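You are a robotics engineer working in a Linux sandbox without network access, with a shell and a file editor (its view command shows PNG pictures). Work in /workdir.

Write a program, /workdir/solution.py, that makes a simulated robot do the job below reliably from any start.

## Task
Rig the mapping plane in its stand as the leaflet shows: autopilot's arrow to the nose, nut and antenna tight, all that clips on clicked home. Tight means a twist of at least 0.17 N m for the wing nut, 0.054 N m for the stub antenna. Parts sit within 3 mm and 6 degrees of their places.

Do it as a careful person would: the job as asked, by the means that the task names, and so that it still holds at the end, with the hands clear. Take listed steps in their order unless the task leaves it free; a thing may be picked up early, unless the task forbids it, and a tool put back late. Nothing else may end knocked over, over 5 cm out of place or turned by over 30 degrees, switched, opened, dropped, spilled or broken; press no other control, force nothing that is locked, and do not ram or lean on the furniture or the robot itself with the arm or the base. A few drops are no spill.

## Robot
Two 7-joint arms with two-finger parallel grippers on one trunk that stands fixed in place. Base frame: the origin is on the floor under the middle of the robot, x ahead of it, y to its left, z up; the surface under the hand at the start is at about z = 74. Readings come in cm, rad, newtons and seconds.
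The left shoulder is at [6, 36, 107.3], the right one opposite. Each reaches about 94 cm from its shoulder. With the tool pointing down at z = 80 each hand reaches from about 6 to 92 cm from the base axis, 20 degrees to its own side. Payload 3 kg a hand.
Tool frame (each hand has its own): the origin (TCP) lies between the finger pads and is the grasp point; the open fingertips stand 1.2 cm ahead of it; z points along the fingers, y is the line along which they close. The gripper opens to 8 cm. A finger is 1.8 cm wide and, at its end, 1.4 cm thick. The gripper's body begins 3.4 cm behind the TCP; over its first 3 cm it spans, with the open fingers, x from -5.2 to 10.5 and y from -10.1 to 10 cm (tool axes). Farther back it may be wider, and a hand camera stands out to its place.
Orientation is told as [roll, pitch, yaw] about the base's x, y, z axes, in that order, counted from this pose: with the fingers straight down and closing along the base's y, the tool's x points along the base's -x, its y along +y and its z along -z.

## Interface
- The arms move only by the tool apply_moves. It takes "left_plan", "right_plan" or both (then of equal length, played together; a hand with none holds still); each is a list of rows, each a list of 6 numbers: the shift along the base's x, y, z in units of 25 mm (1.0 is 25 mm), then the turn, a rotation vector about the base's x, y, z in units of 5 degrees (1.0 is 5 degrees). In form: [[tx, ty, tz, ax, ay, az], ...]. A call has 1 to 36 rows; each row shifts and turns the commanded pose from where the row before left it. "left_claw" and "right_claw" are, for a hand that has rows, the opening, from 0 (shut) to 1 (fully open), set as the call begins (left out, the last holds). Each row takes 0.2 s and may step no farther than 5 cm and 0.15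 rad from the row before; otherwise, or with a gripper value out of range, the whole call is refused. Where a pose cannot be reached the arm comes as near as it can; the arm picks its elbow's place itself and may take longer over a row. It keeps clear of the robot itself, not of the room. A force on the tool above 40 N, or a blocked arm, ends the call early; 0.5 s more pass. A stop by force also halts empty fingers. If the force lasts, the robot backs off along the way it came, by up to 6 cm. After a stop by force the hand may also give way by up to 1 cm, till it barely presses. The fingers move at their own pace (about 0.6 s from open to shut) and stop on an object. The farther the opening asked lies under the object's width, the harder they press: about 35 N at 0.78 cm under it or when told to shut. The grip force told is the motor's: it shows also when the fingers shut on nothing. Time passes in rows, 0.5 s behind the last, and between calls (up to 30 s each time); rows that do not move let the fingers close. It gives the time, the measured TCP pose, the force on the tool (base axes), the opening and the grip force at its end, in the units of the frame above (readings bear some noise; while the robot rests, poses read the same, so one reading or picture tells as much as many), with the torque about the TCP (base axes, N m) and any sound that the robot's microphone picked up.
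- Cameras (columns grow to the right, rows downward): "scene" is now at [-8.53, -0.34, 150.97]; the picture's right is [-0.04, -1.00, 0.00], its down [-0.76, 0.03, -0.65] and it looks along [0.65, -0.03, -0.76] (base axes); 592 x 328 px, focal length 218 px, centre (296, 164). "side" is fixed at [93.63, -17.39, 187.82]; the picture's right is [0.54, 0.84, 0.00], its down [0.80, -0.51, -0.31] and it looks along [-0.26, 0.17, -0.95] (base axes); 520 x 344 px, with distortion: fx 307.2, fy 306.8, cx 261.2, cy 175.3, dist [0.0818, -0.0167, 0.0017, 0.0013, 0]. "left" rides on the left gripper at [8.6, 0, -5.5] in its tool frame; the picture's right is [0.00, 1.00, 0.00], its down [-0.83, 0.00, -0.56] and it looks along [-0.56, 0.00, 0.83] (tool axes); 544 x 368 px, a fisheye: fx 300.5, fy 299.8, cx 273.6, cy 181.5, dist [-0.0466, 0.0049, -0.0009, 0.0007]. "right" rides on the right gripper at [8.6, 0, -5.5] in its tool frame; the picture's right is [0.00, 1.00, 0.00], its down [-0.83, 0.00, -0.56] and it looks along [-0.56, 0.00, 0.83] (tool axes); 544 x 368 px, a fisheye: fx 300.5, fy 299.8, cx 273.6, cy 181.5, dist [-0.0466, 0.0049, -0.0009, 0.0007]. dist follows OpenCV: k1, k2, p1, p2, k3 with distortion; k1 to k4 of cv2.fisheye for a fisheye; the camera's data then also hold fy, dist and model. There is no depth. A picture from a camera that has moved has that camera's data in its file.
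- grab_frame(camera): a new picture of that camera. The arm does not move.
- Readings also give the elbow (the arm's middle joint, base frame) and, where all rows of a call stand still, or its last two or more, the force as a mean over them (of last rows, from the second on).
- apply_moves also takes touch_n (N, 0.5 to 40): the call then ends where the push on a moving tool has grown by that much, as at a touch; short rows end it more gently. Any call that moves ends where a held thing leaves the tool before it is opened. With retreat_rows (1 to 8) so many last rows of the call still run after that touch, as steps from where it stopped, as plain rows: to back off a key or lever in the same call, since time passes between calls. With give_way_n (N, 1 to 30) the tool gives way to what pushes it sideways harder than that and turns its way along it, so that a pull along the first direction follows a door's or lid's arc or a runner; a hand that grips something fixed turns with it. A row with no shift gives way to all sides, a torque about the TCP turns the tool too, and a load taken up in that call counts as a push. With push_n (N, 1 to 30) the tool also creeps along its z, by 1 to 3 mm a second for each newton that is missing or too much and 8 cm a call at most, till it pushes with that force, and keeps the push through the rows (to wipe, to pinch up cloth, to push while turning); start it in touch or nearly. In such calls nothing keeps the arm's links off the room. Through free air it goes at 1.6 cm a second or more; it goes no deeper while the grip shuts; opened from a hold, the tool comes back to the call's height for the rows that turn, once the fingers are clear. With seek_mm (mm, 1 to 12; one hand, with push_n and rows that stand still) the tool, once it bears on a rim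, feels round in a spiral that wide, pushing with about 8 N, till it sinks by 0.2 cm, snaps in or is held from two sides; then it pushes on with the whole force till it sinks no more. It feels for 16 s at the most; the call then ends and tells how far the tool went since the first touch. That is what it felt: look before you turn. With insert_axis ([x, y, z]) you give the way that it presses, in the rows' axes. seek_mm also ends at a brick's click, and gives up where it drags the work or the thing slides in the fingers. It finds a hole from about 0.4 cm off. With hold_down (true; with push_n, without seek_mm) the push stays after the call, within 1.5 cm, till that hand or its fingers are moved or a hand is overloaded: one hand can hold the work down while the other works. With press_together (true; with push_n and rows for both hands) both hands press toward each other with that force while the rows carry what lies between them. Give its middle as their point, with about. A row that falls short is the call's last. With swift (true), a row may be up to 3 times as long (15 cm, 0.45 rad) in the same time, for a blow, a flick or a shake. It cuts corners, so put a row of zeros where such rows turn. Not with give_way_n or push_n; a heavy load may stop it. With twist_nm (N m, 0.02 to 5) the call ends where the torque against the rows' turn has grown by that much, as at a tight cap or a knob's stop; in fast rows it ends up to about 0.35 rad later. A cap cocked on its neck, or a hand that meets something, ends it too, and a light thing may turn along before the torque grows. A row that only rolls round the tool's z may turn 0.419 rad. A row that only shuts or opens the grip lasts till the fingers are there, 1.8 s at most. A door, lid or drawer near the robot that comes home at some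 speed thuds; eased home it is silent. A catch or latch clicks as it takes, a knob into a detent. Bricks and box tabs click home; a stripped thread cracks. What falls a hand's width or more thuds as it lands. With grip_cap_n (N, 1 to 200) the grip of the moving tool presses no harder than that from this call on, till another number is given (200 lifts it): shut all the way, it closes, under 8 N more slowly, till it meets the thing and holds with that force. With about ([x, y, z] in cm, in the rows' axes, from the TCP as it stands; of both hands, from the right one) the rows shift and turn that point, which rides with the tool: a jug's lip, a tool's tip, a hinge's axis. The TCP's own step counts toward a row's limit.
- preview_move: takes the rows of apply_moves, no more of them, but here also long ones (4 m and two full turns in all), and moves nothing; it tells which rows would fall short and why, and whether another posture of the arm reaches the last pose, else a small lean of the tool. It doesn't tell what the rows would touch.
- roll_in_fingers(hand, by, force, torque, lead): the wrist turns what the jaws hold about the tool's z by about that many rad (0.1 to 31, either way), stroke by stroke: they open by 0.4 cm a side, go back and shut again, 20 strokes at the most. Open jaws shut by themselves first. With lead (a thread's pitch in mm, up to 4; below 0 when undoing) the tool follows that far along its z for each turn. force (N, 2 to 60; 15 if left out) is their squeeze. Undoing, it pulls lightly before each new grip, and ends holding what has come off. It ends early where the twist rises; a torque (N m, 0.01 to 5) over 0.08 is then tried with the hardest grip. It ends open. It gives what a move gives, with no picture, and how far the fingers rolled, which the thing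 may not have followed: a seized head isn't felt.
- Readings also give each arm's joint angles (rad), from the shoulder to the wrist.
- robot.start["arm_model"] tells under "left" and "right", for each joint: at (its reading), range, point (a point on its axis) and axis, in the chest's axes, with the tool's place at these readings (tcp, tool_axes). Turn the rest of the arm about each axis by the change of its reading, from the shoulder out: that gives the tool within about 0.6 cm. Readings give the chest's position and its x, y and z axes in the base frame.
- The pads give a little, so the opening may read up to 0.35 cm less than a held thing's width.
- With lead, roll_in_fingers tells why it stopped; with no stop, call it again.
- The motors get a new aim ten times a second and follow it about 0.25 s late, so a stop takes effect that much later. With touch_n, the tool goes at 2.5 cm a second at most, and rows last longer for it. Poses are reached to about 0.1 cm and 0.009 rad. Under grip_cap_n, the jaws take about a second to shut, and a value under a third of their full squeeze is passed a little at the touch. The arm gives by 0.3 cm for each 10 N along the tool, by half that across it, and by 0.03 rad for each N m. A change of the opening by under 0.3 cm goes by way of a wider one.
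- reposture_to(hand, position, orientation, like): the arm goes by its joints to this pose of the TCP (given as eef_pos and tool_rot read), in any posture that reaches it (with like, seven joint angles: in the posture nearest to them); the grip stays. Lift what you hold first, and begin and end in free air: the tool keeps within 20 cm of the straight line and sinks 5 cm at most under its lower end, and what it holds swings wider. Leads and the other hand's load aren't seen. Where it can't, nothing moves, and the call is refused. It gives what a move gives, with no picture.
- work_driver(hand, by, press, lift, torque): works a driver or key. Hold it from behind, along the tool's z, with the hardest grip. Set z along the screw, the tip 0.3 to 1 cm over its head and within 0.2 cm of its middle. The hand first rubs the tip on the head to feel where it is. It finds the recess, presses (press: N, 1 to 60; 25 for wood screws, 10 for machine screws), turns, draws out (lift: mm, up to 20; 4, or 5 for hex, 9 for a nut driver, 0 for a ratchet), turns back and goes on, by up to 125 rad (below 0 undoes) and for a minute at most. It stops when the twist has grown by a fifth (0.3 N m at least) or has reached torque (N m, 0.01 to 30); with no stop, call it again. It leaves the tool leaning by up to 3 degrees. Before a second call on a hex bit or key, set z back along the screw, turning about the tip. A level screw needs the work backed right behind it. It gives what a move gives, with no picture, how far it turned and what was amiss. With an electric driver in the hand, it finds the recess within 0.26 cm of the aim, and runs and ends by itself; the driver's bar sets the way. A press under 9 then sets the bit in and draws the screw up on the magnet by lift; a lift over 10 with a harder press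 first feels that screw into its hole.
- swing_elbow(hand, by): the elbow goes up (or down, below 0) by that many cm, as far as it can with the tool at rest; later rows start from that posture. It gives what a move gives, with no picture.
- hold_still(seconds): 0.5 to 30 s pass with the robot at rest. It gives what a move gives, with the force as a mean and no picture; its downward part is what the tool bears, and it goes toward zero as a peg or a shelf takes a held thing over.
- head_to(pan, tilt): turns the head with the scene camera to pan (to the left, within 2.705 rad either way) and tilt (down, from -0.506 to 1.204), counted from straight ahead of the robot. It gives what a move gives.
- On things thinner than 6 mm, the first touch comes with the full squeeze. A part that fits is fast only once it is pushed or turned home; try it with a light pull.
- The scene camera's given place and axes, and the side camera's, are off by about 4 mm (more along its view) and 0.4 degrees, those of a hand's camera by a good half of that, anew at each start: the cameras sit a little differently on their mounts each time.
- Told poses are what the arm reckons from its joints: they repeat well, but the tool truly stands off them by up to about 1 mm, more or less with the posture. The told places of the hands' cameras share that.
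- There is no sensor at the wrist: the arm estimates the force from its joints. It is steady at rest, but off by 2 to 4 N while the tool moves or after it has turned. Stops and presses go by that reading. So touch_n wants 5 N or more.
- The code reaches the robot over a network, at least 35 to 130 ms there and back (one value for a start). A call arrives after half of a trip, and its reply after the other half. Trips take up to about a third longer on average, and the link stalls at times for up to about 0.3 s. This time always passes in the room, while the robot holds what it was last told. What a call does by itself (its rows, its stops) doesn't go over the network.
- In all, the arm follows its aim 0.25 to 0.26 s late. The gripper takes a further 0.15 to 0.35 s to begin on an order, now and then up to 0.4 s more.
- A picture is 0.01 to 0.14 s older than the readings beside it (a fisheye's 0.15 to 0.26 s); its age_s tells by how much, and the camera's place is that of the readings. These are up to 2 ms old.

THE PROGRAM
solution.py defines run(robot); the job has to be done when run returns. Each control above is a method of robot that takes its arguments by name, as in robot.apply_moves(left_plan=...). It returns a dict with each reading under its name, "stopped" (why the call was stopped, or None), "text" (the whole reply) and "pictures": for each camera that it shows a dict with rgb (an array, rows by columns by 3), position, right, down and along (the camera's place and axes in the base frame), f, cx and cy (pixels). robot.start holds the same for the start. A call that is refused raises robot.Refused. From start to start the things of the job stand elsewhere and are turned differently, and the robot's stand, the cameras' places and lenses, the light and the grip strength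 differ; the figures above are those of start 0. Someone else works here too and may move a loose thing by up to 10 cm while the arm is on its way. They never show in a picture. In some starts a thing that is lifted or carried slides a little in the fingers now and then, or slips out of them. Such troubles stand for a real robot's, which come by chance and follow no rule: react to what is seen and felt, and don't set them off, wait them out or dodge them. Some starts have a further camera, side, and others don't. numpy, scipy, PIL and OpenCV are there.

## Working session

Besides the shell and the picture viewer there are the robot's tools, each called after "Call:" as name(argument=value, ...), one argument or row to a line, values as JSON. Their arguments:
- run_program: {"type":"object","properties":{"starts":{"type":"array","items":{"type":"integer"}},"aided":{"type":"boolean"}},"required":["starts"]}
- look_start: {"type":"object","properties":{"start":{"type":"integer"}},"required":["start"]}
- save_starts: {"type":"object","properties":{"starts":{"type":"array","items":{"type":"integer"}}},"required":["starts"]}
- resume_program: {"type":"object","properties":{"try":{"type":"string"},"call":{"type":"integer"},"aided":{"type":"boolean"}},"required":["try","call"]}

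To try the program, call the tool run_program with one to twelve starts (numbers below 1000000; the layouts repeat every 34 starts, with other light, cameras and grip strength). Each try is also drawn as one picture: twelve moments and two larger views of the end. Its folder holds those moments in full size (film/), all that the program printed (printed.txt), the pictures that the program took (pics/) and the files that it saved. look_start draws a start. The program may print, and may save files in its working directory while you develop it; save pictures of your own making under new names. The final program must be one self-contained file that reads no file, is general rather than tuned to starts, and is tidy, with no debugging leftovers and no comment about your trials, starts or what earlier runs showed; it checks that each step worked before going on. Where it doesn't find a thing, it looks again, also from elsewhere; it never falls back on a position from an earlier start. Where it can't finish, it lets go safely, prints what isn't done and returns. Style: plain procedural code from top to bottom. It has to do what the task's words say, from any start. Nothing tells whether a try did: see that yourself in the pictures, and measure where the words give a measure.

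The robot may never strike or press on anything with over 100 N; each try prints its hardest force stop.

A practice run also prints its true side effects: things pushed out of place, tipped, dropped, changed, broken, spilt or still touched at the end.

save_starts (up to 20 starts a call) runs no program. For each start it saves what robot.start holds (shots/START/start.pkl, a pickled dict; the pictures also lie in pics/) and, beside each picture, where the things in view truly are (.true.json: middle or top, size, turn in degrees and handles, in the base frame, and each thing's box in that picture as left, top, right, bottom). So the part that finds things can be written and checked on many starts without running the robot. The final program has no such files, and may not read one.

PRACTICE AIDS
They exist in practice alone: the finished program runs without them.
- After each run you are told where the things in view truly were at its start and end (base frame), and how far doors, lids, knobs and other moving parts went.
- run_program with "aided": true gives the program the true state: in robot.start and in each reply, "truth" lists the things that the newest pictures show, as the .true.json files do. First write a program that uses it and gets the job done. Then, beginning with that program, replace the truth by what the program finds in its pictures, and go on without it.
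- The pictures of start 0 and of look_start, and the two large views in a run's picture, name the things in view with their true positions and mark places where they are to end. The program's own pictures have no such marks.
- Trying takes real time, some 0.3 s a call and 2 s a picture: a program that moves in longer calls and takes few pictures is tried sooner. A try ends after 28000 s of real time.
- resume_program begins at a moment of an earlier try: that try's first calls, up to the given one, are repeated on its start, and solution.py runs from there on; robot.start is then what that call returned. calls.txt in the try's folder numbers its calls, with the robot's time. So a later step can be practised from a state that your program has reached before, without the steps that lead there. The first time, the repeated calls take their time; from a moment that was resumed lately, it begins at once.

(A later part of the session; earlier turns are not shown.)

```bash
cd /workdir && wc -l src/* && cat src/60_plan.py
```

```text
    21 src/00_head.py
   203 src/10_geom.py
   172 src/20_models.py
   197 src/30_edges.py
   238 src/40_search.py
   162 src/50_arms.py
   458 src/60_plan.py
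    62 src/70_job.py
   193 src/75_look.py
   322 src/80_handle.py
    91 src/90_run.py
  2119 total


# ---------------------------------------------------------------- room for the hand

MAP_CELL, MAP_STEP = 0.15, 0.11
MAP_CORNER, MAP_SIZE = np.array([10.0, -84.0]), (760, 1120)
MARGINS = (0.15, 0.5, 1.0, 1.7)


def shell(solids, spacing):
    """Points on the faces of convex solids."""
    points = np.vstack([cover(corners[face], spacing) for corners in solids for face in ConvexHull(corners).simplices])
    points = np.vstack([*solids, points])
    return points[thinned(points, spacing)].astype(np.float32)


FINGER_POINTS = shell([corners for _, corners in SHAPES["finger"][0]] + [box(span(0.88), (0, 1.4), (0, 1.2))], 0.3)
BODY_POINTS = shell([np.vstack([box(span(2.1), span(10.1), [-3.4]), box(span(3.1), span(10.4), (-6.5, -11.0))]),
                     box((-5.2, -2.5), span(1.7), (-7.7, -3.9)),
                     carry(shift(9.15, 0, -6.25) @ turn(y=-0.6), box(span(1.1), span(1.2), span(1.0))),
                     mirrored([(2.5, 0.6, -8.0), (2.5, 0.6, -9.0), (8.6, 0.6, -6.1), (8.6, 0.6, -7.0)])], 0.7)
KEY_POINTS = BODY_POINTS[BODY_POINTS[:, 2] > -7.8][spread_out(BODY_POINTS[BODY_POINTS[:, 2] > -7.8], 90)]
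WRIST_POINTS = shell([post(0, 0, [(5.5, -11.0), (5.5, -28.0)], 10)], 2.0)
BALL_POINTS = shell([post(0, 0, [(2.5, -6.0), (5.5, -3.5), (6.5, 0), (5.5, 3.5)], 8)], 2.2)


def map_cells(points):
    cells = ((points[..., :2] - MAP_CORNER) / MAP_CELL + 0.5).astype(np.int32)
    return np.clip(cells[..., 0], 0, MAP_SIZE[0] - 1), np.clip(cells[..., 1], 0, MAP_SIZE[1] - 1)


def height_maps(things):
    """How high the things stand over the table, grown by each of the margins."""
    return drawn_maps(tuple((kind, tuple(pose.ravel())) for kind, pose in things))


@functools.lru_cache(8)
def drawn_maps(things):
    heights = np.zeros(MAP_SIZE, np.uint8)
    for kind, pose in things:
        points = carry(np.reshape(pose, (4, 4)), MODELS[kind].skin)
        steps = np.clip(np.round((points[:, 2] - job.table) / MAP_STEP), 1, 238).astype(np.uint8)
        np.maximum.at(heights, map_cells(points), steps)
    left, top, columns, rows = cv2.boundingRect(heights)
    used = np.s_[max(top - 12, 0):top + rows + 12, max(left - 12, 0):left + columns + 12]
    maps = np.zeros((len(MARGINS), *MAP_SIZE), np.uint8)
    for k, margin in enumerate(MARGINS):
        size = 2 * round(margin / MAP_CELL) + 1
        grown = cv2.dilate(heights[used], cv2.getStructuringElement(cv2.MORPH_ELLIPSE, (size, size)))
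        maps[k][used] = grown + (grown > 0) * np.uint8(0.7 * margin / MAP_STEP)
    return maps


def margins_kept(points, maps):
    """For rows of points, how many of the maps all of a row lie above."""
    cells, steps = map_cells(points), (points[..., 2] - job.table) / MAP_STEP
    return sum((steps >= heights[cells]).all(-1).astype(int) for heights in maps)


def placed(poses, points):
    """The points carried by each of the poses."""
    poses = np.asarray(poses, np.float32)
    return np.asarray(points, np.float32) @ poses[:, :3, :3].transpose(0, 2, 1) + poses[:, None, :3, 3]


def finger_points(opening):
    return np.vstack([carry(finger, FINGER_POINTS) for finger in finger_poses(min(opening, WIDEST))])


def arm_is_clear(hand, tools, joints, maps):
    """Whether the wrist and the forearm, which bulges toward the other arm, pass over all things."""
    _, points, axes = arm_poses(hand, joints)
    wrist, forearm, inward = points[:, 4], points[:, 3] - points[:, 4], -SIDE[hand] * axes[:, 5]
    balls = [(wrist + part * forearm + bulge * inward)[:, None] + size * BALL_POINTS
             for part, bulge, size in ((0, 0, 1), (0.2, 0, 1), (0, 8.7, 0.8), (0.17, 7.5, 0.65))]
    return margins_kept(np.concatenate(balls + [placed(tools, WRIST_POINTS)], 1), maps[3:]) > 0


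def slant(tools):
    return np.arccos(np.clip(-tools[..., 2, 2], -1, 1))


def still_open(costs):
    """The indices of the finite costs, in batches."""
    indices = np.flatnonzero(costs < np.inf)
    return [indices[first:first + 200] for first in range(0, len(indices), 200)]


def stance_costs(hand, tools, width, maps):
    """How awkward each tool pose is around a thing so wide (inf: no reach or no room), and the joints."""
    tools, fingers = np.asarray(tools), finger_points(width + 0.5)
    joints, across = np.zeros((len(tools), 7)), np.maximum(-SIDE[hand] * tools[:, 1, 3], 0)
    costs = np.where((across > 28) | (slant(tools) > 70 * DEG), np.inf, 0.015 * across)
    for pose in job.bad_spots:
        costs += 3 * (length((tools - pose)[:, :3, 3]) < 4) * (np.abs(tools - pose)[:, :3, :3].max((1, 2)) < 0.2)
    for points, lowest, grown, prices in ((KEY_POINTS, 0.3, maps[1:2], [0]), (fingers, 0.03, maps[:3], [1.2, 0.3, 0]),
                                          (BODY_POINTS, 0.3, maps[1:], [1.0, 0.3, 0])):
        for some in still_open(costs):
            there = placed(tools[some], points)
            costs[some] += np.take([np.inf, *prices],
                                   margins_kept(there, grown) * (there[..., 2].min(1) > job.table + lowest))
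    for some in still_open(costs):
        joints[some], strain = solve_arm(hand, tools[some])
        costs[some] += np.where(arm_is_clear(hand, tools[some], joints[some], maps), strain, np.inf)
    return costs, joints


# ---------------------------------------------------------------- grips and seats

SEATING, MOVING, RIGHTING, ASKEW = "seating", "moving", "righting", "askew"


def grip(width, floor, x=0.0, y=0.0, angles=(90,), rise=0, cost=0.0, uses=(SEATING, MOVING, RIGHTING)):
    """Where a part may be held: the fingers close along one of the angles and reach down to the floor."""
    ways = [(turn(z=angle * DEG) @ turn(y=rise * DEG))[:3, 0] * sign for angle in angles for sign in (1, -1)]
    return Record(width=width, floor=floor, point=np.array([x, y, floor + 0.85]), ways=ways, cost=cost, uses=uses)


def askew_grips(long, wide, top, xs=(0,), most=90, rises=(0, 10, -10, 20, -20)):
    """For tight corners: the jaws catch the top of a block at any angle, and turn it as they close."""
    grips = []
    for x, angle, rise, bite in itertools.product(xs, range(90 - most, 91 + most, 10), rises, (1.1, 0.6)):
        along, across = np.abs([np.cos(angle * DEG), np.sin(angle * DEG)]) + 1e-6
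        width = min(long * along + wide * across, (wide + 2.4 * along) / across, (long + 2.4 * across) / along)
        slope = np.sin(abs(rise) * DEG)
        off = abs(angle - 90) if most < 90 else min(angle % 90, -angle % 90)
        if width < 7.4 and (not x or abs(angle - 90) < 60):
            grips.append(grip(width + 1.7 * slope, max(top - bite - slope * width / 2, 0.15), x, 0, [angle], rise,
                              0.04 * off + 0.08 * abs(rise) + 2 * (1.1 - bite), [ASKEW]))
    return grips


def box_grips(long, wide, top, floor, xs=(0,)):
    return ([grip(wide, floor, uses=(SEATING, MOVING)), grip(long, floor, angles=[0], cost=0.2, uses=[MOVING]),
             grip(wide, 0.6 * top - 0.85, uses=[RIGHTING]), grip(long, 0.6 * top - 0.85, angles=[0], uses=[RIGHTING])]
            + askew_grips(long, wide, top, xs))


WINGS = (("green wing", 1), ("red wing", -1))
ROUND = range(0, 180, 15)
GRIPS = {
    "battery": box_grips(5.2, 3.2, 3.3, 2.1, (0, 1.5, -1.5)),
    "camera": box_grips(3.0, 3.6, 3.3, 2.1),
    "autopilot": box_grips(2.8, 3.0, 3.2, 2.5),
    "hatch": [grip(5.6, floor, x, cost=0.06 * x * x + floor - 0.7, uses=(MOVING, RIGHTING, SEATING)[:3 - (abs(x) > 3)])
              for x in (0, 2.5, -2.5, 5, -5) for floor in (0.7, 1.5)] + [grip(2.3, 0.3, x, rise=90, uses=[RIGHTING])
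                                                                         for x in span(2.5)],
    "gps": [grip(3.2, 0.25, angles=ROUND)],
    **{wing: [grip(2.3, 1.4, -0.6, way * 9.2), grip(1.9, 1.3, -0.6, way * 16.5, cost=1.0)] for wing, way in WINGS},
    "clamp": [grip(5.4, 0.17), grip(7.6, 0.17, angles=[0], cost=2.5, uses=[MOVING])]
    + [grip(5.4, 0.17, x, cost=0.6, uses=[MOVING]) for x in span(2)],
    "nut": [grip(2.5, 0.3, angles=ROUND), grip(2.5, 0.85, angles=ROUND, cost=1.0, uses=[MOVING])],
    "servo": box_grips(2.3, 1.2, 2.3, 1.1),
    "pod": [grip(2.4, 1.32, -0.4)] + askew_grips(9.0, 2.4, 2.4, (0.3, -2.4), 40)
    + [grip(2.4, 1.32, x, rise=rise, cost=0.3 + 0.03 * abs(rise), uses=[MOVING])
       for x in (0.3, -2.4) for rise in (0, 12, -12, 21, -21)],
    "winglet": [grip(0.5, 2.2, 0.5), grip(0.5, 3.6, 1.2, cost=0.6), grip(0.5, 4.5, 1.6, cost=1.2, uses=[MOVING]),
                grip(4.2, 0.38, 0.1, angles=[0], uses=[RIGHTING])] + askew_grips(3.0, 0.5, 5.0, [1.5], 50),
    "tailplane": [grip(5.0, 0.15, y=y, angles=[0], cost=0.3 * abs(y)) for y in (0, 1.0, -1.0)]
    + [grip(5.1, 0.15, 0.22, -1.7 * way, [17.3 * way], cost=2.5, uses=[SEATING]) for way in (1, -1)],
    "fin": [grip(0.6, 4.6, 0.7), grip(0.6, 6.2, 1.3, cost=0.6), grip(0.6, 7.2, 1.6, cost=1.2, uses=[MOVING]),
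            grip(4.8, 0.5, angles=[0], uses=[RIGHTING])] + askew_grips(3.2, 0.6, 7.5, [1.4], 50),
    "antenna": [grip(1.1, 4.1, angles=ROUND, uses=(SEATING, MOVING)),
                grip(1.2, 2.2, angles=ROUND, uses=(MOVING, RIGHTING))],
}
TILTS = np.array([turn(y=angle * DEG) for angle in (0, 8, -8, 16, -16, 24, -24, 30, -30, 36, -36, 41, -41, 46, -46,
                                                    54, -54)])
PAD_CORNERS = box(span(0.88), [0], (-0.5, 1.2))


def seat(kind, base, x, y, z, depth, turns=(0,), leans=(0,), tilt=31):
    """A step of the leaflet: the part's place on its base, how deep it goes in, and the turns that look alike.

    At the end of the arms' reach the part may go in at one of the leans, and the hand may tilt on it.
    """
    return Record(kind=kind, base=base, place=shift(x, y, z), depth=depth, turns=[turn(z=a * DEG) for a in turns],
                  leans=np.multiply(leans, DEG), tilt=tilt * DEG)


EITHER_WAY, ANY_WAY = (0, 180), range(0, 360, 15)
STEPS = [seat("battery", "fuselage", -15.6, 0, 4.35, 1.8, EITHER_WAY),
         seat("camera", "fuselage", -10.9, 0, 4.35, 1.8, EITHER_WAY),
         seat("autopilot", "fuselage", -7.35, 0, 4.35, 1.8),
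         seat("hatch", "fuselage", -12.0, 0, 6.17, 2.4, EITHER_WAY),
         seat("gps", "hatch", 0, 0, 2.37, 0.9, ANY_WAY),
         *[seat(wing, "fuselage", 0, 0, 8.58, 2.0) for wing, _ in WINGS],
         seat("clamp", "fuselage", 0, 0, 9.78, 1.85, EITHER_WAY),
         seat("nut", "fuselage", 0, 0, 10.58, 1.05, ANY_WAY, tilt=2),
         *[seat("servo", wing, -0.6, way * 16.49, 1.38, 0.8, EITHER_WAY) for wing, way in WINGS],
         *[seat("pod", wing, -0.6, way * 9.2, 1.36, 0.8) for wing, way in WINGS],
         *[seat("winglet", wing, -0.6, way * 26.58, 1.4, 0.8) for wing, way in WINGS],
         seat("tailplane", "fuselage", 16.02, 0, 7.95, 2.0, leans=(0, 4, 7, 9, 11, 13, 15), tilt=47),
         seat("fin", "fuselage", 16.02, 0, 8.75, 1.2, tilt=47),
         seat("antenna", "fuselage", 7.8, 0, 8.7, 0.9, ANY_WAY, (0, 1.5, 3, 4), tilt=2)]
TWIST = {"nut": 0.17, "antenna": 0.054}
CLIPS = ("hatch", "gps", "pod", "winglet", "fin")


def grip_poses(hold, pose):
    """The tool poses that take a thing at this pose by one of its grips."""
    tools = np.zeros((0, 4, 4))
    for closing in hold.ways @ pose[:3, :3].T:
        if abs(closing[2]) < 0.38:
            along = (closing * closing[2] - UP) / np.sqrt(1 - closing[2] ** 2)
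            upright = shift(*carry(pose, hold.point))
            upright[:3, :3] = np.transpose([np.cross(closing, along), closing, along])
            tools = np.vstack([tools, upright @ TILTS @ shift(z=-0.35)])
    if is_upright(pose):
        tools[:, :3, 3] += np.outer(hold.floor - placed(inverse(pose) @ tools, PAD_CORNERS)[..., 2].min(1), pose[:3, 2])
    lowest = placed(tools, PAD_CORNERS)[..., 2].min(1) - np.abs(tools[:, 2, 1]) * (hold.width / 2 + 1.7)
    tools[:, 2, 3] += np.maximum(job.table + 0.1 - lowest, 0)
    return tools[(lowest > job.table - 0.15) | (ASKEW not in hold.uses)]


def is_covered(kind, pose, others):
    """Whether a wing or the tailplane reaches over the thing."""
    points = carry(pose, MODELS[kind].skin[MODELS[kind].skin_picks])
    return any(hidden_by(MODELS[other], place, points, points[0] + 1e4 * UP, 0.2).any()
               for other, place in others if other.endswith(("wing", "tailplane"))
               and carry(place, MODELS[other].middle)[2] > points[:, 2].mean() + 0.5)


def pick_options(kind, pose, others, use, count, tilt=np.pi):
    """For each hand and grip, the best tool poses that take the thing, with their costs and joints."""
    if is_covered(kind, pose, others):
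        return []
    maps, options = height_maps(others), []
    with_itself = height_maps([(kind, pose)])[1:2]
    for hold in (hold for hold in GRIPS[kind] if use in hold.uses):
        tools = grip_poses(hold, pose)
        tools = tools[-tools[:, :3, 2] @ pose[:3, 2] >= np.cos(tilt)]
        for hand in HANDS:
            costs, joints = stance_costs(hand, tools, hold.width, maps)
            costs += hold.cost + 1.5 * slant(tools) + 0.15 * (hand != job.hand)
            best = np.argsort(costs)[:np.isfinite(costs).sum()]
            best = best[margins_kept(placed(tools[best], BODY_POINTS), with_itself) > 0][:count]
            if len(best):
                options.append(Record(hand=hand, hold=hold, tools=tools[best], costs=costs[best], joints=joints[best]))
    return sorted(options, key=lambda option: option.costs[0])


def moving_use(pose):
    return MOVING if is_upright(pose) else RIGHTING


def pick_cost(kind, pose, others):
    return min((option.costs[0] for option in pick_options(kind, pose, others, moving_use(pose), 1)), default=np.inf)


def carry_plans(pose, options, goals, others, strict=0.5):
    """Ways to take a thing from its pose to one of the goals, the best first.

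    goals are pairs of a pose and its cost; strict weighs the tool's slant there.
    """
    maps, plans = height_maps(others), []
    for option in options if goals else ():
        ends = (np.array([goal for goal, _ in goals]) @ inverse(pose) @ option.tools[:, None]).reshape(-1, 4, 4)
        costs, joints = stance_costs(option.hand, ends, option.hold.width, maps)
        swing = np.abs(joints - np.repeat(option.joints, len(goals), 0)).max(1)
        costs += (option.costs[:, None] + [cost for _, cost in goals]).ravel() + strict * slant(ends) ** 2 + 0.1 * swing
        plans += [Record(hand=option.hand, hold=option.hold, tool=inverse(pose) @ option.tools[k // len(goals)],
                         goal=goals[k % len(goals)][0], cost=costs[k]) for k in np.flatnonzero(costs < np.inf)]
    return sorted(plans, key=lambda plan: plan.cost)


# ---------------------------------------------------------------- planning ahead

def poses_of(*left_out):
    return [(thing.kind, thing.pose) for thing in job.things
            if thing.pose is not None and not any(thing is other for other in left_out)]


def thing_called(kind):
    return next(thing for thing in job.things if thing.kind == kind)


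def loose_parts():
    return [thing for thing in job.things if thing.kind in GRIPS and not thing.seated and thing.pose is not None]


def middle_of(thing):
    return thing.last_seen if thing.pose is None else carry(thing.pose, MODELS[thing.kind].middle)


def seat_pose(step):
    base = thing_called(step.base)
    if base.seated:
        return base.pose @ step.place
    return seat_pose(next(other for other in STEPS if other.kind == step.base)) @ step.place


def seat_plans(part, pose, others):
    """Ways to take the part straight to its seat."""
    step = STEPS[part.step]
    options, home = pick_options(part.kind, pose, others, SEATING, 32, step.tilt), seat_pose(step)
    for angle in step.leans:
        leaning = raised(home, 5 * angle) @ turn(y=-angle)
        plans = carry_plans(pose, options, [(leaning @ alike, 30 * angle) for alike in step.turns], others, 6.0)
        if plans:
            return plans
    return []


def rigged_up_to(number):
    """The things that stay, with the plane as it is before this step."""
    return ([(kind, pose) for kind, pose in poses_of() if kind not in GRIPS]
            + [(step.kind, seat_pose(step)) for step in STEPS[:number]])


def would_be_shut_in(part, number):
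    """Whether this step would leave a loose part hard to get at."""
    step = STEPS[number]
    if number < 3 or not near_to([(step.kind, seat_pose(step))], part.kind, part.pose, 22.0):
        return False
    after = pick_cost(part.kind, part.pose, rigged_up_to(number + 1))
    return after > 2.2 and after >= pick_cost(part.kind, part.pose, rigged_up_to(number)) + 0.8


def room_around(others):
    """For each map cell, how far it is to the nearest thing or to the table's edge."""
    free = job.top & (height_maps(others)[0] == 0)
    return cv2.distanceTransform(free.astype(np.uint8), cv2.DIST_L2, 3) * MAP_CELL


def free_places(part, stance, count):
    """Poses and costs for the part, standing that way up, at so many bare spots in each strip of the table."""
    model, target = MODELS[part.kind], carry(seat_pose(STEPS[part.step]), MODELS[part.kind].middle)
    rigged = rigged_up_to(len(STEPS))
    room = room_around(rigged + poses_of(part))
    headroom = room_around([(kind, pose) for kind, pose in rigged if kind != "rest"])
    spots = np.array(list(itertools.product(range(36, 85, 2), range(-62, 63, 2), [job.table])))
    worth = (0.4 * np.minimum(room[map_cells(spots)] - model.radius, 5) + 0.2 * np.minimum(headroom[map_cells(spots)], 12)
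             - 0.02 * (length(spots - middle_of(part)) + length(spots - target))
             - sum(length(spots - place) < model.radius + 14 for place in part.keep_off) * 3.0)
    centred, places = shift(*-carry(stance, model.middle)[:2]) @ stance, []
    for strip in (0, 1, 2, 3) * count:
        best = np.where(np.digitize(spots[:, 1], (-27, 0, 27)) == strip, worth, -np.inf).argmax()
        spot, value = spots[best], worth[best]
        worth[length(spots - spot) < 9] = -np.inf
        for angle in np.arange(0, 360, 30) * DEG:
            goal = shift(*spot) @ turn(z=angle) @ centred
            spare = room[map_cells(carry(goal, model.skin[model.skin_picks]))].min()
            if spare > 1.0:
                places.append((goal, 0.3 * max(3 - spare, 0) - value))
    return places


def righting_plans(part, pose, others):
    """Ways to give a fallen part a quarter turn: taken with the hand tilted one way, set down tilted the other."""
    options = pick_options(part.kind, pose, others, RIGHTING, 40)
    options = [changed(option, tools=option.tools[level], costs=option.costs[level], joints=option.joints[level])
               for option in options for level in [np.abs(option.tools[:, 2, 1]) < 0.15] if level.any()]
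    on_its_flank = part.kind == "hatch" and abs(pose[2, 1]) > 0.7
    if on_its_flank or lean(pose) > 130 * DEG:
        downs = [down for down in SIDES if down in FALLEN.get(part.kind, ()) and abs(pose[2, :3] @ down) < 0.7]
    else:
        downs = [-UP]
    goals = []
    for down in downs if options else ():
        for goal, cost in free_places(part, resting(part.kind, SAME, down), 1):
            for short in (0, 7 * DEG, 13 * DEG):
                leaning = resting(part.kind, goal, np.cos(short) * np.array(down) - np.sin(short) * pose[2, :3])
                goals.append((raised(leaning, job.table), cost + 12 * short))
    return carry_plans(pose, options, goals, others)


def best_onward(part, plans):
    """Of ways to set a part down, the best one from whose end it can go on toward its seat in its turn."""
    later = rigged_up_to(part.step) + [(other.kind, other.pose) for other in loose_parts() if other.step > part.step]
    plans = list({id(plan.goal): plan for plan in plans[::-1]}.values())
    plans.sort(key=lambda plan: plan.cost)
    totals = []
    for plan in plans:
        pose = raised(at_rest(part.kind, plan.goal), job.table)
        upright = is_upright(pose)
        onward = seat_plans(part, pose, later) if upright else righting_plans(part, pose, poses_of(part))
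        totals.append(plan.cost + (onward[0].cost if onward else np.inf))
        if np.isfinite(totals).sum() >= (8 if upright else 3) and (min(totals) < plan.cost + 4 or not upright):
            break
    return plans[np.argmin(totals)] if plans else None


def righting_plan(part, others):
    return None if is_upright(part.pose) else best_onward(part, righting_plans(part, part.pose, others))


def aside_plan(part, others, use=None):
    """The best way to set a part down, the same way up, on bare table."""
    options = pick_options(part.kind, part.pose, others, use or moving_use(part.pose), 4)[:4]
    goals = free_places(part, at_rest(part.kind, part.pose), 4) if options else []
    return best_onward(part, carry_plans(part.pose, options, goals, others))


def askew_plan(part, others):
    return aside_plan(part, others, ASKEW)


def bearing_points(part):
    """Places on top of a part that lie well over its foot."""
    skin = carry(part.pose, MODELS[part.kind].skin)
    foot = skin[skin[:, 2] < skin[:, 2].min() + 0.2]
    points = np.vstack([foot.mean(0) + share * (foot[spread_out(foot, count)] - foot.mean(0))
                        for share, count in ((0, 1), (0.35, 4), (0.7, 8))])
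    points = points[thinned(points - points[0], 0.9)]
    points[:, 2] = [skin[length((skin - point)[:, :2]) < 0.7, 2].max() for point in points]
    return points


def slide_plan(part, others):
    """A way to slide a low part, under a fingertip, to where it can be gripped."""
    spots = bearing_points(part)
    if spots[:, 2].max() > job.table + 4:
        return None
    maps, low = height_maps(others), height_maps([(kind, pose) for kind, pose in others if pose[2, 3] < job.table + 3])
    turns = np.vstack([turn(z=yaw * DEG) @ DOWN @ TILTS[:11] @ turn(x=rise * DEG)
                       for yaw in range(0, 360, 10) for rise in (0, 12, -12, 22, -22)])
    tips = placed(turns, box(span(0.61), span(1.43), [1.2]))
    bearing = tips[..., 2:] < tips[..., 2:].min(1, keepdims=True) + 0.01
    turns[:, :3, 3] = -(tips * bearing).sum(1) / bearing.sum(1)
    points, tools = np.repeat(spots, len(turns), 0), np.tile(turns, (len(spots), 1, 1))
    tools[:, :3, 3] += points
    first = np.array([stance_costs(hand, tools, 0, maps)[0] + 3 * slant(tools) for hand in HANDS])
    outline, ways = carry(part.pose, MODELS[part.kind].skin[MODELS[part.kind].skin_picks]), []
    for way in np.vstack([ring(0, 0, 0, distance, 16) for distance in (2.0, 4.0, 6.5, 9.0)]) if first.min() < np.inf else ():
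        track = outline + 0.2 * UP + np.linspace(0.6 / length(way), 1, 10)[:, None, None] * way
        spare = margins_kept(track, low[:2])
        if spare.all() and (np.diff(spare) >= 0).all() and spare[-1] == 2 and job.top[map_cells(track)].all():
            ways.append((pick_cost(part.kind, shift(*way) @ part.pose, others) + 0.1 * length(way), way))
    plans = []
    for cost, way in sorted((pair for pair in ways if pair[0] < np.inf), key=lambda pair: pair[0])[:12]:
        ahead, astray, _ = ((points - middle_of(part)) @ turn(z=np.arctan2(way[1], way[0]))[:3, :3]).T
        costs = cost + first + np.abs(astray) + 0.5 * np.maximum(-ahead, 0)
        for hand, row in zip(HANDS, costs):
            best = np.argsort(row)[:min(300, np.isfinite(row).sum())]
            totals = row[best] + np.mean([stance_costs(hand, shift(*part_way * way) @ tools[best], 0, maps)[0]
                                          for part_way in np.linspace(0.2, 1, 5)], 0)
            plans += [Record(hand=hand, tool=inverse(part.pose) @ tools[k], way=way, cost=total)
                      for k, total in zip(best, totals) if total < np.inf]
    return min(plans, key=lambda plan: plan.cost, default=None)


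def clearing_plan(part, waiting=()):
    """The next move toward having a part upright and easy to get at: the part to move, and how."""
    part.keep_off, waiting = [middle_of(other) for other in waiting], (*waiting, part)
    near = [other for other in loose_parts() if not any(other is one for one in waiting)
            and near_to([(other.kind, other.pose)], part.kind, part.pose, 11.0)]
    near.sort(key=lambda other: length(carry(other.pose, MODELS[other.kind].skin) - middle_of(part)).min())
    for planner in (righting_plan, aside_plan, askew_plan, slide_plan):
        plan = planner(part, poses_of(part))
        if plan:
            return part, plan
        if planner is not righting_plan and near and len(waiting) < 4 and planner(part, poses_of(part, *near)):
            hindrance = next(other for count, other in enumerate(near, 1)
                             if count == len(near) or planner(part, poses_of(part, *near[:count])))
            move = clearing_plan(hindrance, waiting)
            if move:
                return move
    return None
```

```bash
cd /workdir && cat src/80_handle.py
```

```text
# ---------------------------------------------------------------- handling

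def approach(part, tool, opening, over):
    """Come down over a part in two stages, fitting it anew at each; tool is in the part's frame."""
    travel(job.hand, raised(part.pose @ tool, 12), opening)
    views = [take_view(job.hand)]
    there = refit(part, views, (12, 6, 3))
    if there:
        glide(job.hand, [raised(part.pose @ tool, over + 4), raised(part.pose @ tool, over)], pace=2.1, rest=1)
        views.append(take_view(job.hand))
        there = refit(part, views, (8, 4, 3))
    gone = [part] * (not there) + [other for view in views for other in strayed(view) if not other.doubted]
    for other in gone:
        other.doubted = True
        lose(other)
    if gone:
        raise Trouble(f"the {gone[0].kind} is not where it was")


def roomy_opening(tool, width, others, spares):
    """The first opening, so much wider than the part, at which the fingers have the most room."""
    def leeway(spare):
        fingers = carry(tool, finger_points(width + spare))
        return (margins_kept(fingers, height_maps(others)[:2]) * (fingers[:, 2].min() > job.table + 0.05)
                + 0.5 * (spare == spares[-1]))

    return width + max(spares, key=leeway)


def take_hold(part, plan):
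    hand, hold = plan.hand, plan.hold
    note("pick", part.kind, hand, "cost", plan.cost, hold.point, "w", hold.width, "ASKEW" * (ASKEW in hold.uses), "tilt", slant(part.pose @ plan.tool) / DEG, "to", plan.goal[:3, 3], "lean", lean(part.pose) / DEG, lean(plan.goal) / DEG)  # DEV
    work_with(hand)
    top = carry(part.pose, MODELS[part.kind].corners)[:, 2].max()
    over = np.clip(top - carry(part.pose @ plan.tool, PAD_CORNERS)[:, 2].min() + 0.8, 2.5, 4.8)
    approach(part, plan.tool, roomy_opening(part.pose @ plan.tool, hold.width, poses_of(part), (2.0, 1.4, 0.9, 0.5)), over)
    tool = part.pose @ plan.tool
    move(hand, [tool], pace=0.45, touch_n=10)
    if length(tool_pose(hand)[:3, 3] - tool[:3, 3]) > 0.35:
        lose(part)
        raise Trouble(f"the fingers did not get around the {part.kind}")
    move(hand, [], rest=2, opening=0)
    tool, width = tool_pose(hand), job.now[hand + "_gripper_width"]
    held = inverse(tool) @ part.pose
    held = shift(y=-carry(held, hold.point)[1]) @ held
    lose(part)
    if not max((hold.width - 0.7) * (ASKEW not in hold.uses), 0.15) < width < hold.width + 0.35:
        raise Trouble(f"the fingers did not close on the {part.kind}")
    job.load = Record(part=part, hold=hold, held=held, width=width, origin=tool @ held)
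    job.heard = ""


def pick_up(part, plan):
    take_hold(part, plan)
    if part.kind.endswith("wing"):
        for hidden in job.things:
            if hidden.pose is None and hidden.kind in GRIPS:
                hidden.last_seen = part.last_seen
    glide(job.hand, [raised(job.aim[job.hand], 0.6), raised(job.aim[job.hand], 3)], pace=1.3)
    job.load.width = job.now[job.hand + "_gripper_width"]
    check_load()


def check_load():
    if job.now[job.hand + "_gripper_width"] < 0.15:
        raise Trouble(f"the {job.load.part.kind} slipped out")


def release(spares=(0.8,)):
    """Open the fingers and draw them up off the part."""
    hand = job.hand
    opening = roomy_opening(job.aim[hand], job.load.width, poses_of(), spares)
    job.load.part.pose, job.load = tool_pose(hand) @ job.load.held, None
    move(hand, [], rest=2, opening=opening, grip_cap_n=200)
    glide(hand, [raised(job.aim[hand], 1), raised(job.aim[hand], 7)], pace=2.1, rest=1)


def set_down(goal):
    """Stand the held part on the table. If the hand cannot level it, it rocks onto its foot in a light grip."""
    hand, part = job.hand, job.load.part
    unsure = ASKEW in job.load.hold.uses or not is_upright(job.load.origin)
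    tool = goal @ inverse(job.load.held)
    travel(hand, raised(tool, 10))
    unsure |= not refit_load([take_view(hand)])
    pose, corners = tool @ job.load.held, MODELS[part.kind].corners
    for share in (1, 0.5, 0):
        goal = nudged(pose, np.r_[0, 0, 0, share * turn_between(pose, at_rest(part.kind, pose))], tool[:3, 3])
        goal = raised(goal, job.table - carry(goal, corners)[:, 2].min())
        if stance_costs(hand, [raised(goal, 0.15) @ inverse(job.load.held)], job.load.width,
                        height_maps(poses_of()))[0][0] < np.inf:
            break
    tool, flat = goal @ inverse(job.load.held), raised(at_rest(part.kind, goal), job.table)
    note("set down", "share", share, "leaning", length(turn_between(goal, flat)) / DEG, "unsure", unsure)  # DEV
    glide(hand, [raised(tool, 4)], pace=2.1)
    if not move(hand, [raised(tool, 0.6)], pace=0.4, touch_n=8):
        move(hand, [raised(tool, -0.8)], pace=0.15, touch_n=6)
    check_load()
    if length(turn_between(goal, flat)) > 4 * DEG:
        move(hand, [], rest=2, opening=0, grip_cap_n=3)
        rocked = (flat @ inverse(job.load.held) - tool)[:3, 3]
        move(hand, [shift(*rocked) @ job.aim[hand]], pace=0.05, rest=1)
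    release((2.4, 1.6, 0.8))
    part.pose = flat
    if not refit(part, [take_view(hand)], (12, 6, 3)):
        lose(part)
    elif unsure:
        examine(part)


def put_back():
    """Set the held part down on bare table, or else where it came from."""
    load = job.load
    option = Record(hand=job.hand, hold=load.hold, tools=(load.origin @ inverse(load.held))[None], costs=np.zeros(1),
                    joints=joints_now(job.hand)[None])
    places = free_places(load.part, at_rest(load.part.kind, load.origin), 4)
    plan = best_onward(load.part, carry_plans(load.origin, [option], [(raised(goal, 0.2), cost) for goal, cost in places],
                                              poses_of()))
    set_down(plan.goal if plan else load.origin)


def let_go():
    """Get the working hand empty and up in the air, without letting anything fall."""
    hand = job.hand
    for _ in range(3):
        if job.load and job.now[hand + "_gripper_width"] >= 0.15:
            with contextlib.suppress(Trouble):
                put_back()
    if job.load:
        job.load.part.last_seen, job.load = tool_pose(hand)[:3, 3], None
    move(hand, [], rest=2, opening=max(job.now[hand + "_gripper_width"] + 0.6, job.opening[hand]), grip_cap_n=200)
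    move(hand, [raised(job.aim[hand], max(job.table + 16 - job.aim[hand][2, 3], 2))], pace=2.0)


def slide(part, plan):
    note("slide", part.kind, plan.hand, plan.way, "tilt", slant(part.pose @ plan.tool) / DEG)  # DEV
    hand = plan.hand
    work_with(hand)
    approach(part, plan.tool, 0, 3.0)
    tool = part.pose @ plan.tool
    glide(hand, [raised(tool, 0.6)], pace=1.0)
    move(hand, [raised(tool, -0.5)], pace=0.12, touch_n=6)
    stopped = move(hand, [shift(*plan.way) @ job.aim[hand]], pace=0.35, push_n=7, insert_axis=[0, 0, -1])
    part.pose = shift(*(job.aim[hand] - tool)[:2, 3]) @ part.pose
    if stopped:
        lose(part)
        raise Trouble(stopped)
    glide(hand, [raised(job.aim[hand], 12)], pace=2.5)
    move(hand, [], rest=2, opening=WIDEST)
    score, part.pose = settle([take_view(hand)], part.kind, part.pose, poses_of(part))
    note("slid", score)  # DEV
    if score < 0.5:
        lose(part)


# ---------------------------------------------------------------- seating

def lookout(step, tool):
    """A pose high over the seat from which the camera sees much of the base, past the held part."""
    base, hand = thing_called(step.base), job.hand
    points = carry(base.pose, MODELS[base.kind].edge_points[::3])
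    points = points[length(points - seat_pose(step)[:3, 3]) < 9]
    offsets = np.vstack([box((0, -5), (0, 5, -5, 10, -10), [0]) @ tool[:3, :3].T, (-3, 0, 0)])
    tools = [shift(x, y, step.depth + 7) @ tool for x, y, _ in offsets]
    maps, model = height_maps(poses_of()), MODELS[step.kind]
    costs = stance_costs(hand, tools, job.load.width, maps)[0] + 0.06 * length(offsets)
    costs += 9 * (margins_kept(placed(tools, carry(job.load.held, model.skin[model.skin_picks])), maps[3:]) == 0)
    for k, pose in enumerate(tools):
        view = changed(job.last_view, tool=pose, pose=pose @ job.mount[hand], fingers=finger_poses(job.load.width),
                       load=[(step.kind, pose @ job.load.held)])
        costs[k] -= np.log(in_sight(view, points, near_to(poses_of(), step.kind, seat_pose(step))).sum() + 5)
    return tools[costs.argmin()]


def lower_in(step, goal):
    """Lower the held part toward the goal till it bears."""
    hand = job.hand
    tool, foot = goal @ inverse(job.load.held), job.load.held[:3, 3]
    above = raised(tool, step.depth + 0.55)
    glide(hand, [raised(above, 0.7), above], pace=0.6, rest=1)
    miss = np.r_[carry(above, foot) - carry(tool_pose(hand), foot), turn_between(tool_pose(hand), above)]
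    note("miss", miss[:3], miss[3:] / DEG)  # DEV
    tool = nudged(tool, 0.7 * miss, carry(tool, foot))
    move(hand, [raised(tool, step.depth + 0.25)], pace=0.2)
    note("above", carry(tool_pose(hand), foot) - goal[:3, 3])  # DEV
    move(hand, [raised(tool, (seat_pose(step) - goal)[2, 3] - 0.6)], pace=0.14, touch_n=6)
    check_load()
    note("touch", carry(tool_pose(hand), foot) - seat_pose(step)[:3, 3])  # DEV


def has_entered(step, goal):
    """Whether the held part has sunk far enough: home, onto its thread, or at a lean over both pins."""
    height = (tool_pose(job.hand) @ job.load.held - seat_pose(step))[2, 3]
    return "snap" in job.heard or height < (0.7 if step.kind in TWIST else min(0.25 + 9 * max(lean(goal) - 0.03, 0), 1.3))


def bring_in(step, goal):
    """Bring the held part over its seat, measure both, and lower it in."""
    hand, base = job.hand, thing_called(step.base)
    place = inverse(base.pose) @ goal
    travel(hand, lookout(step, goal @ inverse(job.load.held)))
    views = []

    def measure(reaches):
        views.append(take_view(hand))
        seen = refit_load(views)
        refit(base, views, reaches)
        held = job.load.held
        tool = base.pose @ place @ inverse(held)
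        room = stance_costs(hand, [shift(-0.3, 0, 0.3) @ tool, tool], job.load.width,
                            height_maps(poses_of())[[0, 0, 1, 2]])[0].min() < np.inf
        if not seen or not room or step.kind in TWIST and max(length(held[:2, 3]), 4 * length(held[:2, 2])) > 0.25:
            raise Trouble(f"the {step.kind} has slid in the fingers")
        return tool

    tool = measure((10, 5, 3))
    for offset in (0, 0, 0.15, -0.15):
        over = max(job.aim[hand][2, 3] - tool[2, 3] - 2, step.depth + 2.2)
        glide(hand, [raised(tool, over), raised(tool, step.depth + 2.2)], pace=2.1, rest=1)
        tool = measure((6, 4, 3))
        job.heard = ""
        lower_in(step, shift(offset) @ base.pose @ place)
        if not has_entered(step, goal):
            move(hand, [], rest=4, push_n=10, seek_mm=3, insert_axis=[0, 0, -1])
            check_load()
            note("seek", (tool_pose(hand) @ job.load.held - seat_pose(step))[:3, 3])  # DEV
        if has_entered(step, goal):
            return
        glide(hand, [raised(job.aim[hand], step.depth + 1)], pace=0.6)
        views.clear()
    raise Trouble(f"the {step.kind} does not go in")


def press_home(step):
    """Press the held part into its seat. A clip must be heard to click, or else hold against a light pull."""
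    hand, start = job.hand, job.aim[job.hand]
    for depth in (0.65, 0.95):
        move(hand, [raised(start, -depth)], pace=0.15, rest=1)
        move(hand, [start])
        if step.kind not in CLIPS or "snap" in job.heard:
            return
    if not move(hand, [raised(start, 0.9)], pace=0.1, touch_n=9):
        raise Trouble(f"the {step.kind} did not click home")
    move(hand, [raised(start, -0.65), start], pace=0.15)


def screw_down(step):
    """Run the held part down its thread, then turn on in a firm grip till the pads slip on it.

    It is tight when, after that, the twist asked for is there before it turns.
    """
    hand, start = job.hand, job.aim[job.hand]
    start = raised(start, seat_pose(step)[2, 3] + job.load.hold.floor + 1.25 - start[2, 3])
    snug = False
    for _ in range(9):
        reply = call("roll_in_fingers", hand=hand, by=31, force=22, torque=1.25 * TWIST[step.kind], lead=0.8)
        job.aim[hand] = tool_pose(hand)
        firm = "twist" in (reply["stopped"] or "")
        if firm and snug and abs(float(re.search(r"rolled: (\S+)", reply["text"])[1])) < 0.5:
            return
        snug = firm
        wrist = SIDE[hand] * (joints_now(hand)[6] - job.arms[hand].ranges[6].mean())
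        square = start @ turn(z=turn_between(start, job.aim[hand]) @ start[:3, 2] + snug * np.clip(wrist - 0.6, -2, 0))
        glide(hand, [square], pace=0.2, rest=1)
        if snug:
            move(hand, [], rest=7, opening=0, grip_cap_n=30)
            check_load()
            move(hand, [square @ turn(z=angle * DEG) for angle in range(5, 71, 5)])
            move(hand, [], rest=2, opening=job.load.width + 1.0, grip_cap_n=200)
    raise Trouble(f"the {step.kind} does not get tight")


def is_in_place(step, pose, slack=0.45):
    """Whether the part lies at its seat, as nearly as the pictures can tell."""
    model, home = MODELS[step.kind], seat_pose(step)
    angle = min(length(turn_between(home @ alike, pose)) for alike in step.turns) if len(step.turns) < 3 else lean(pose)
    return length(carry(pose, model.middle) - carry(home, model.middle)) < slack and angle < 8 * DEG


def sits_right(step, part):
    """Look at a part that was put in; when in doubt, look again from other sides."""
    base, hand = thing_called(step.base), job.hand
    alike = min(step.turns, key=lambda alike: length(turn_between(seat_pose(step) @ alike, part.pose)))
    views = [take_view(hand)]
    for spread in ([0.1, 0.1, 0.3, 0.05, 0.05, 0.05], [0.3, 0.3, 0.6, 0.12, 0.12, 0.1]):
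        refit(base, views, (6, 4, 3))
        part.pose = seat_pose(step) @ alike
        others = near_to(poses_of(part), part.kind, part.pose)
        fits = [fit_pose(views, part.kind, raised(part.pose, up), spread, others, (10, 6, 3)) for up in (0, 0.8)]
        scores = [agreement(views, part.kind, fit, others) - handicap for fit, handicap in zip(fits, (0, 0.08))]
        seen = fits[np.argmax(scores)]
        note("sits", (inverse(part.pose) @ seen)[:3, 3], turn_between(part.pose, seen) / DEG, scores, job.heard)  # DEV
        if max(scores) > 0.35 and is_in_place(step, seen):
            return True
        if len(views) == 1:
            views += look_around(middle_of(part), 13.0, 17, 3)
    part.pose = seen
    if max(scores) < 0.35:
        lose(part)
    return False


def put_in(step, part, plan):
    """Take the part to its seat, make it fast and make sure of it."""
    if is_in_place(step, part.pose):
        take_hold(part, plan)
    else:
        pick_up(part, plan)
        bring_in(step, plan.goal)
    if step.kind in TWIST:
        try:
            screw_down(step)
        finally:
            release()
    else:
        if lean(plan.goal) < 5 * DEG:
            press_home(step)
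        release()
    if not sits_right(step, part):
        raise Trouble(f"the {part.kind} does not sit right")
    part.seated = True
```

```bash
cd /workdir && cat src/90_run.py
```

```text
# ---------------------------------------------------------------- the job

def move_aside(part):
    """Take one step toward having the part upright and easy to get at; tells whether there was one."""
    part.moves += 1
    part, plan = clearing_plan(part) or (part, None)
    if hasattr(plan, "way"):
        slide(part, plan)
    elif plan:
        pick_up(part, plan)
        set_down(plan.goal)
        part.staged = True
    return plan is not None


def part_for(number):
    """The part for this step; of two alike, the one farther left goes to the left wing."""
    alike = [thing for thing in job.things if thing.kind == STEPS[number].kind and not thing.seated]
    alike.sort(key=lambda thing: np.inf if thing.pose is None else -thing.pose[1, 3])
    for later, thing in enumerate(alike):
        thing.step = number + later
    return alike[0]


def advance(number):
    """Do the next thing that this step needs; tells whether its part is now seated."""
    for thing in job.things:
        if thing.pose is None and thing.last_seen is not None:
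            search(thing)
    part = part_for(number)
    if part.pose is None:
        uncover(part)
        return False
    for other in loose_parts():
        if other is not part and other.moves < 6 and would_be_shut_in(other, number) and move_aside(other):
            return False
    plans = seat_plans(part, part.pose, poses_of(part))
    if (not plans or plans[0].cost > 4.5 and not part.staged) and move_aside(part):
        return False
    if not plans:
        lose(part)
        raise Trouble(f"there is no way to get at the {part.kind}")
    put_in(STEPS[number], part, plans[0])
    return True


def rig(number):
    """Carry out one step of the leaflet, trying again where something goes wrong."""
    troubles, job.bad_spots = [], []
    for _ in range(30):
        try:
            if advance(number):
                return
        except Trouble as trouble:
            note("TROUBLE", trouble)  # DEV
            troubles.append(str(trouble))
            job.bad_spots.append(tool_pose(job.hand))
            let_go()
            if len(troubles) > 9:
                break
    raise Hopeless(troubles[-1] if troubles else f"the {STEPS[number].kind} cannot be brought to its seat")


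def begin(robot):
    job.robot, job.now = robot, dict(robot.start)
    chest = shift(*job.now["chest position"])
    chest[:3, :3] = np.transpose(job.now["chest axes"])
    for hand in HANDS:
        arm = {name: np.array(values, float) for name, values in job.now["arm_model"][hand].items()}
        tool = shift(*arm["tcp"])
        tool[:3, :3] = Rotation.from_matrix(arm["tool_axes"].T).as_matrix()
        job.arms[hand] = Record(chest=chest, tool=tool, at=arm["at"], ranges=arm["range"], points=arm["point"],
                                axes=arm["axis"] / length(arm["axis"])[:, None])
        job.aim[hand], job.opening[hand] = tool_pose(hand), WIDEST
    survey()


def run(robot):
    done = 0
    try:
        begin(robot)
        for number in range(len(STEPS)):
            rig(number)
            done += 1
        print("The plane is rigged.")
    except (Trouble, Hopeless) as reason:
        print(f"Stopped: {reason}. Not done:", ", ".join(step.kind for step in STEPS[done:]))
    with contextlib.suppress(Trouble):
        park(job.hand)
```

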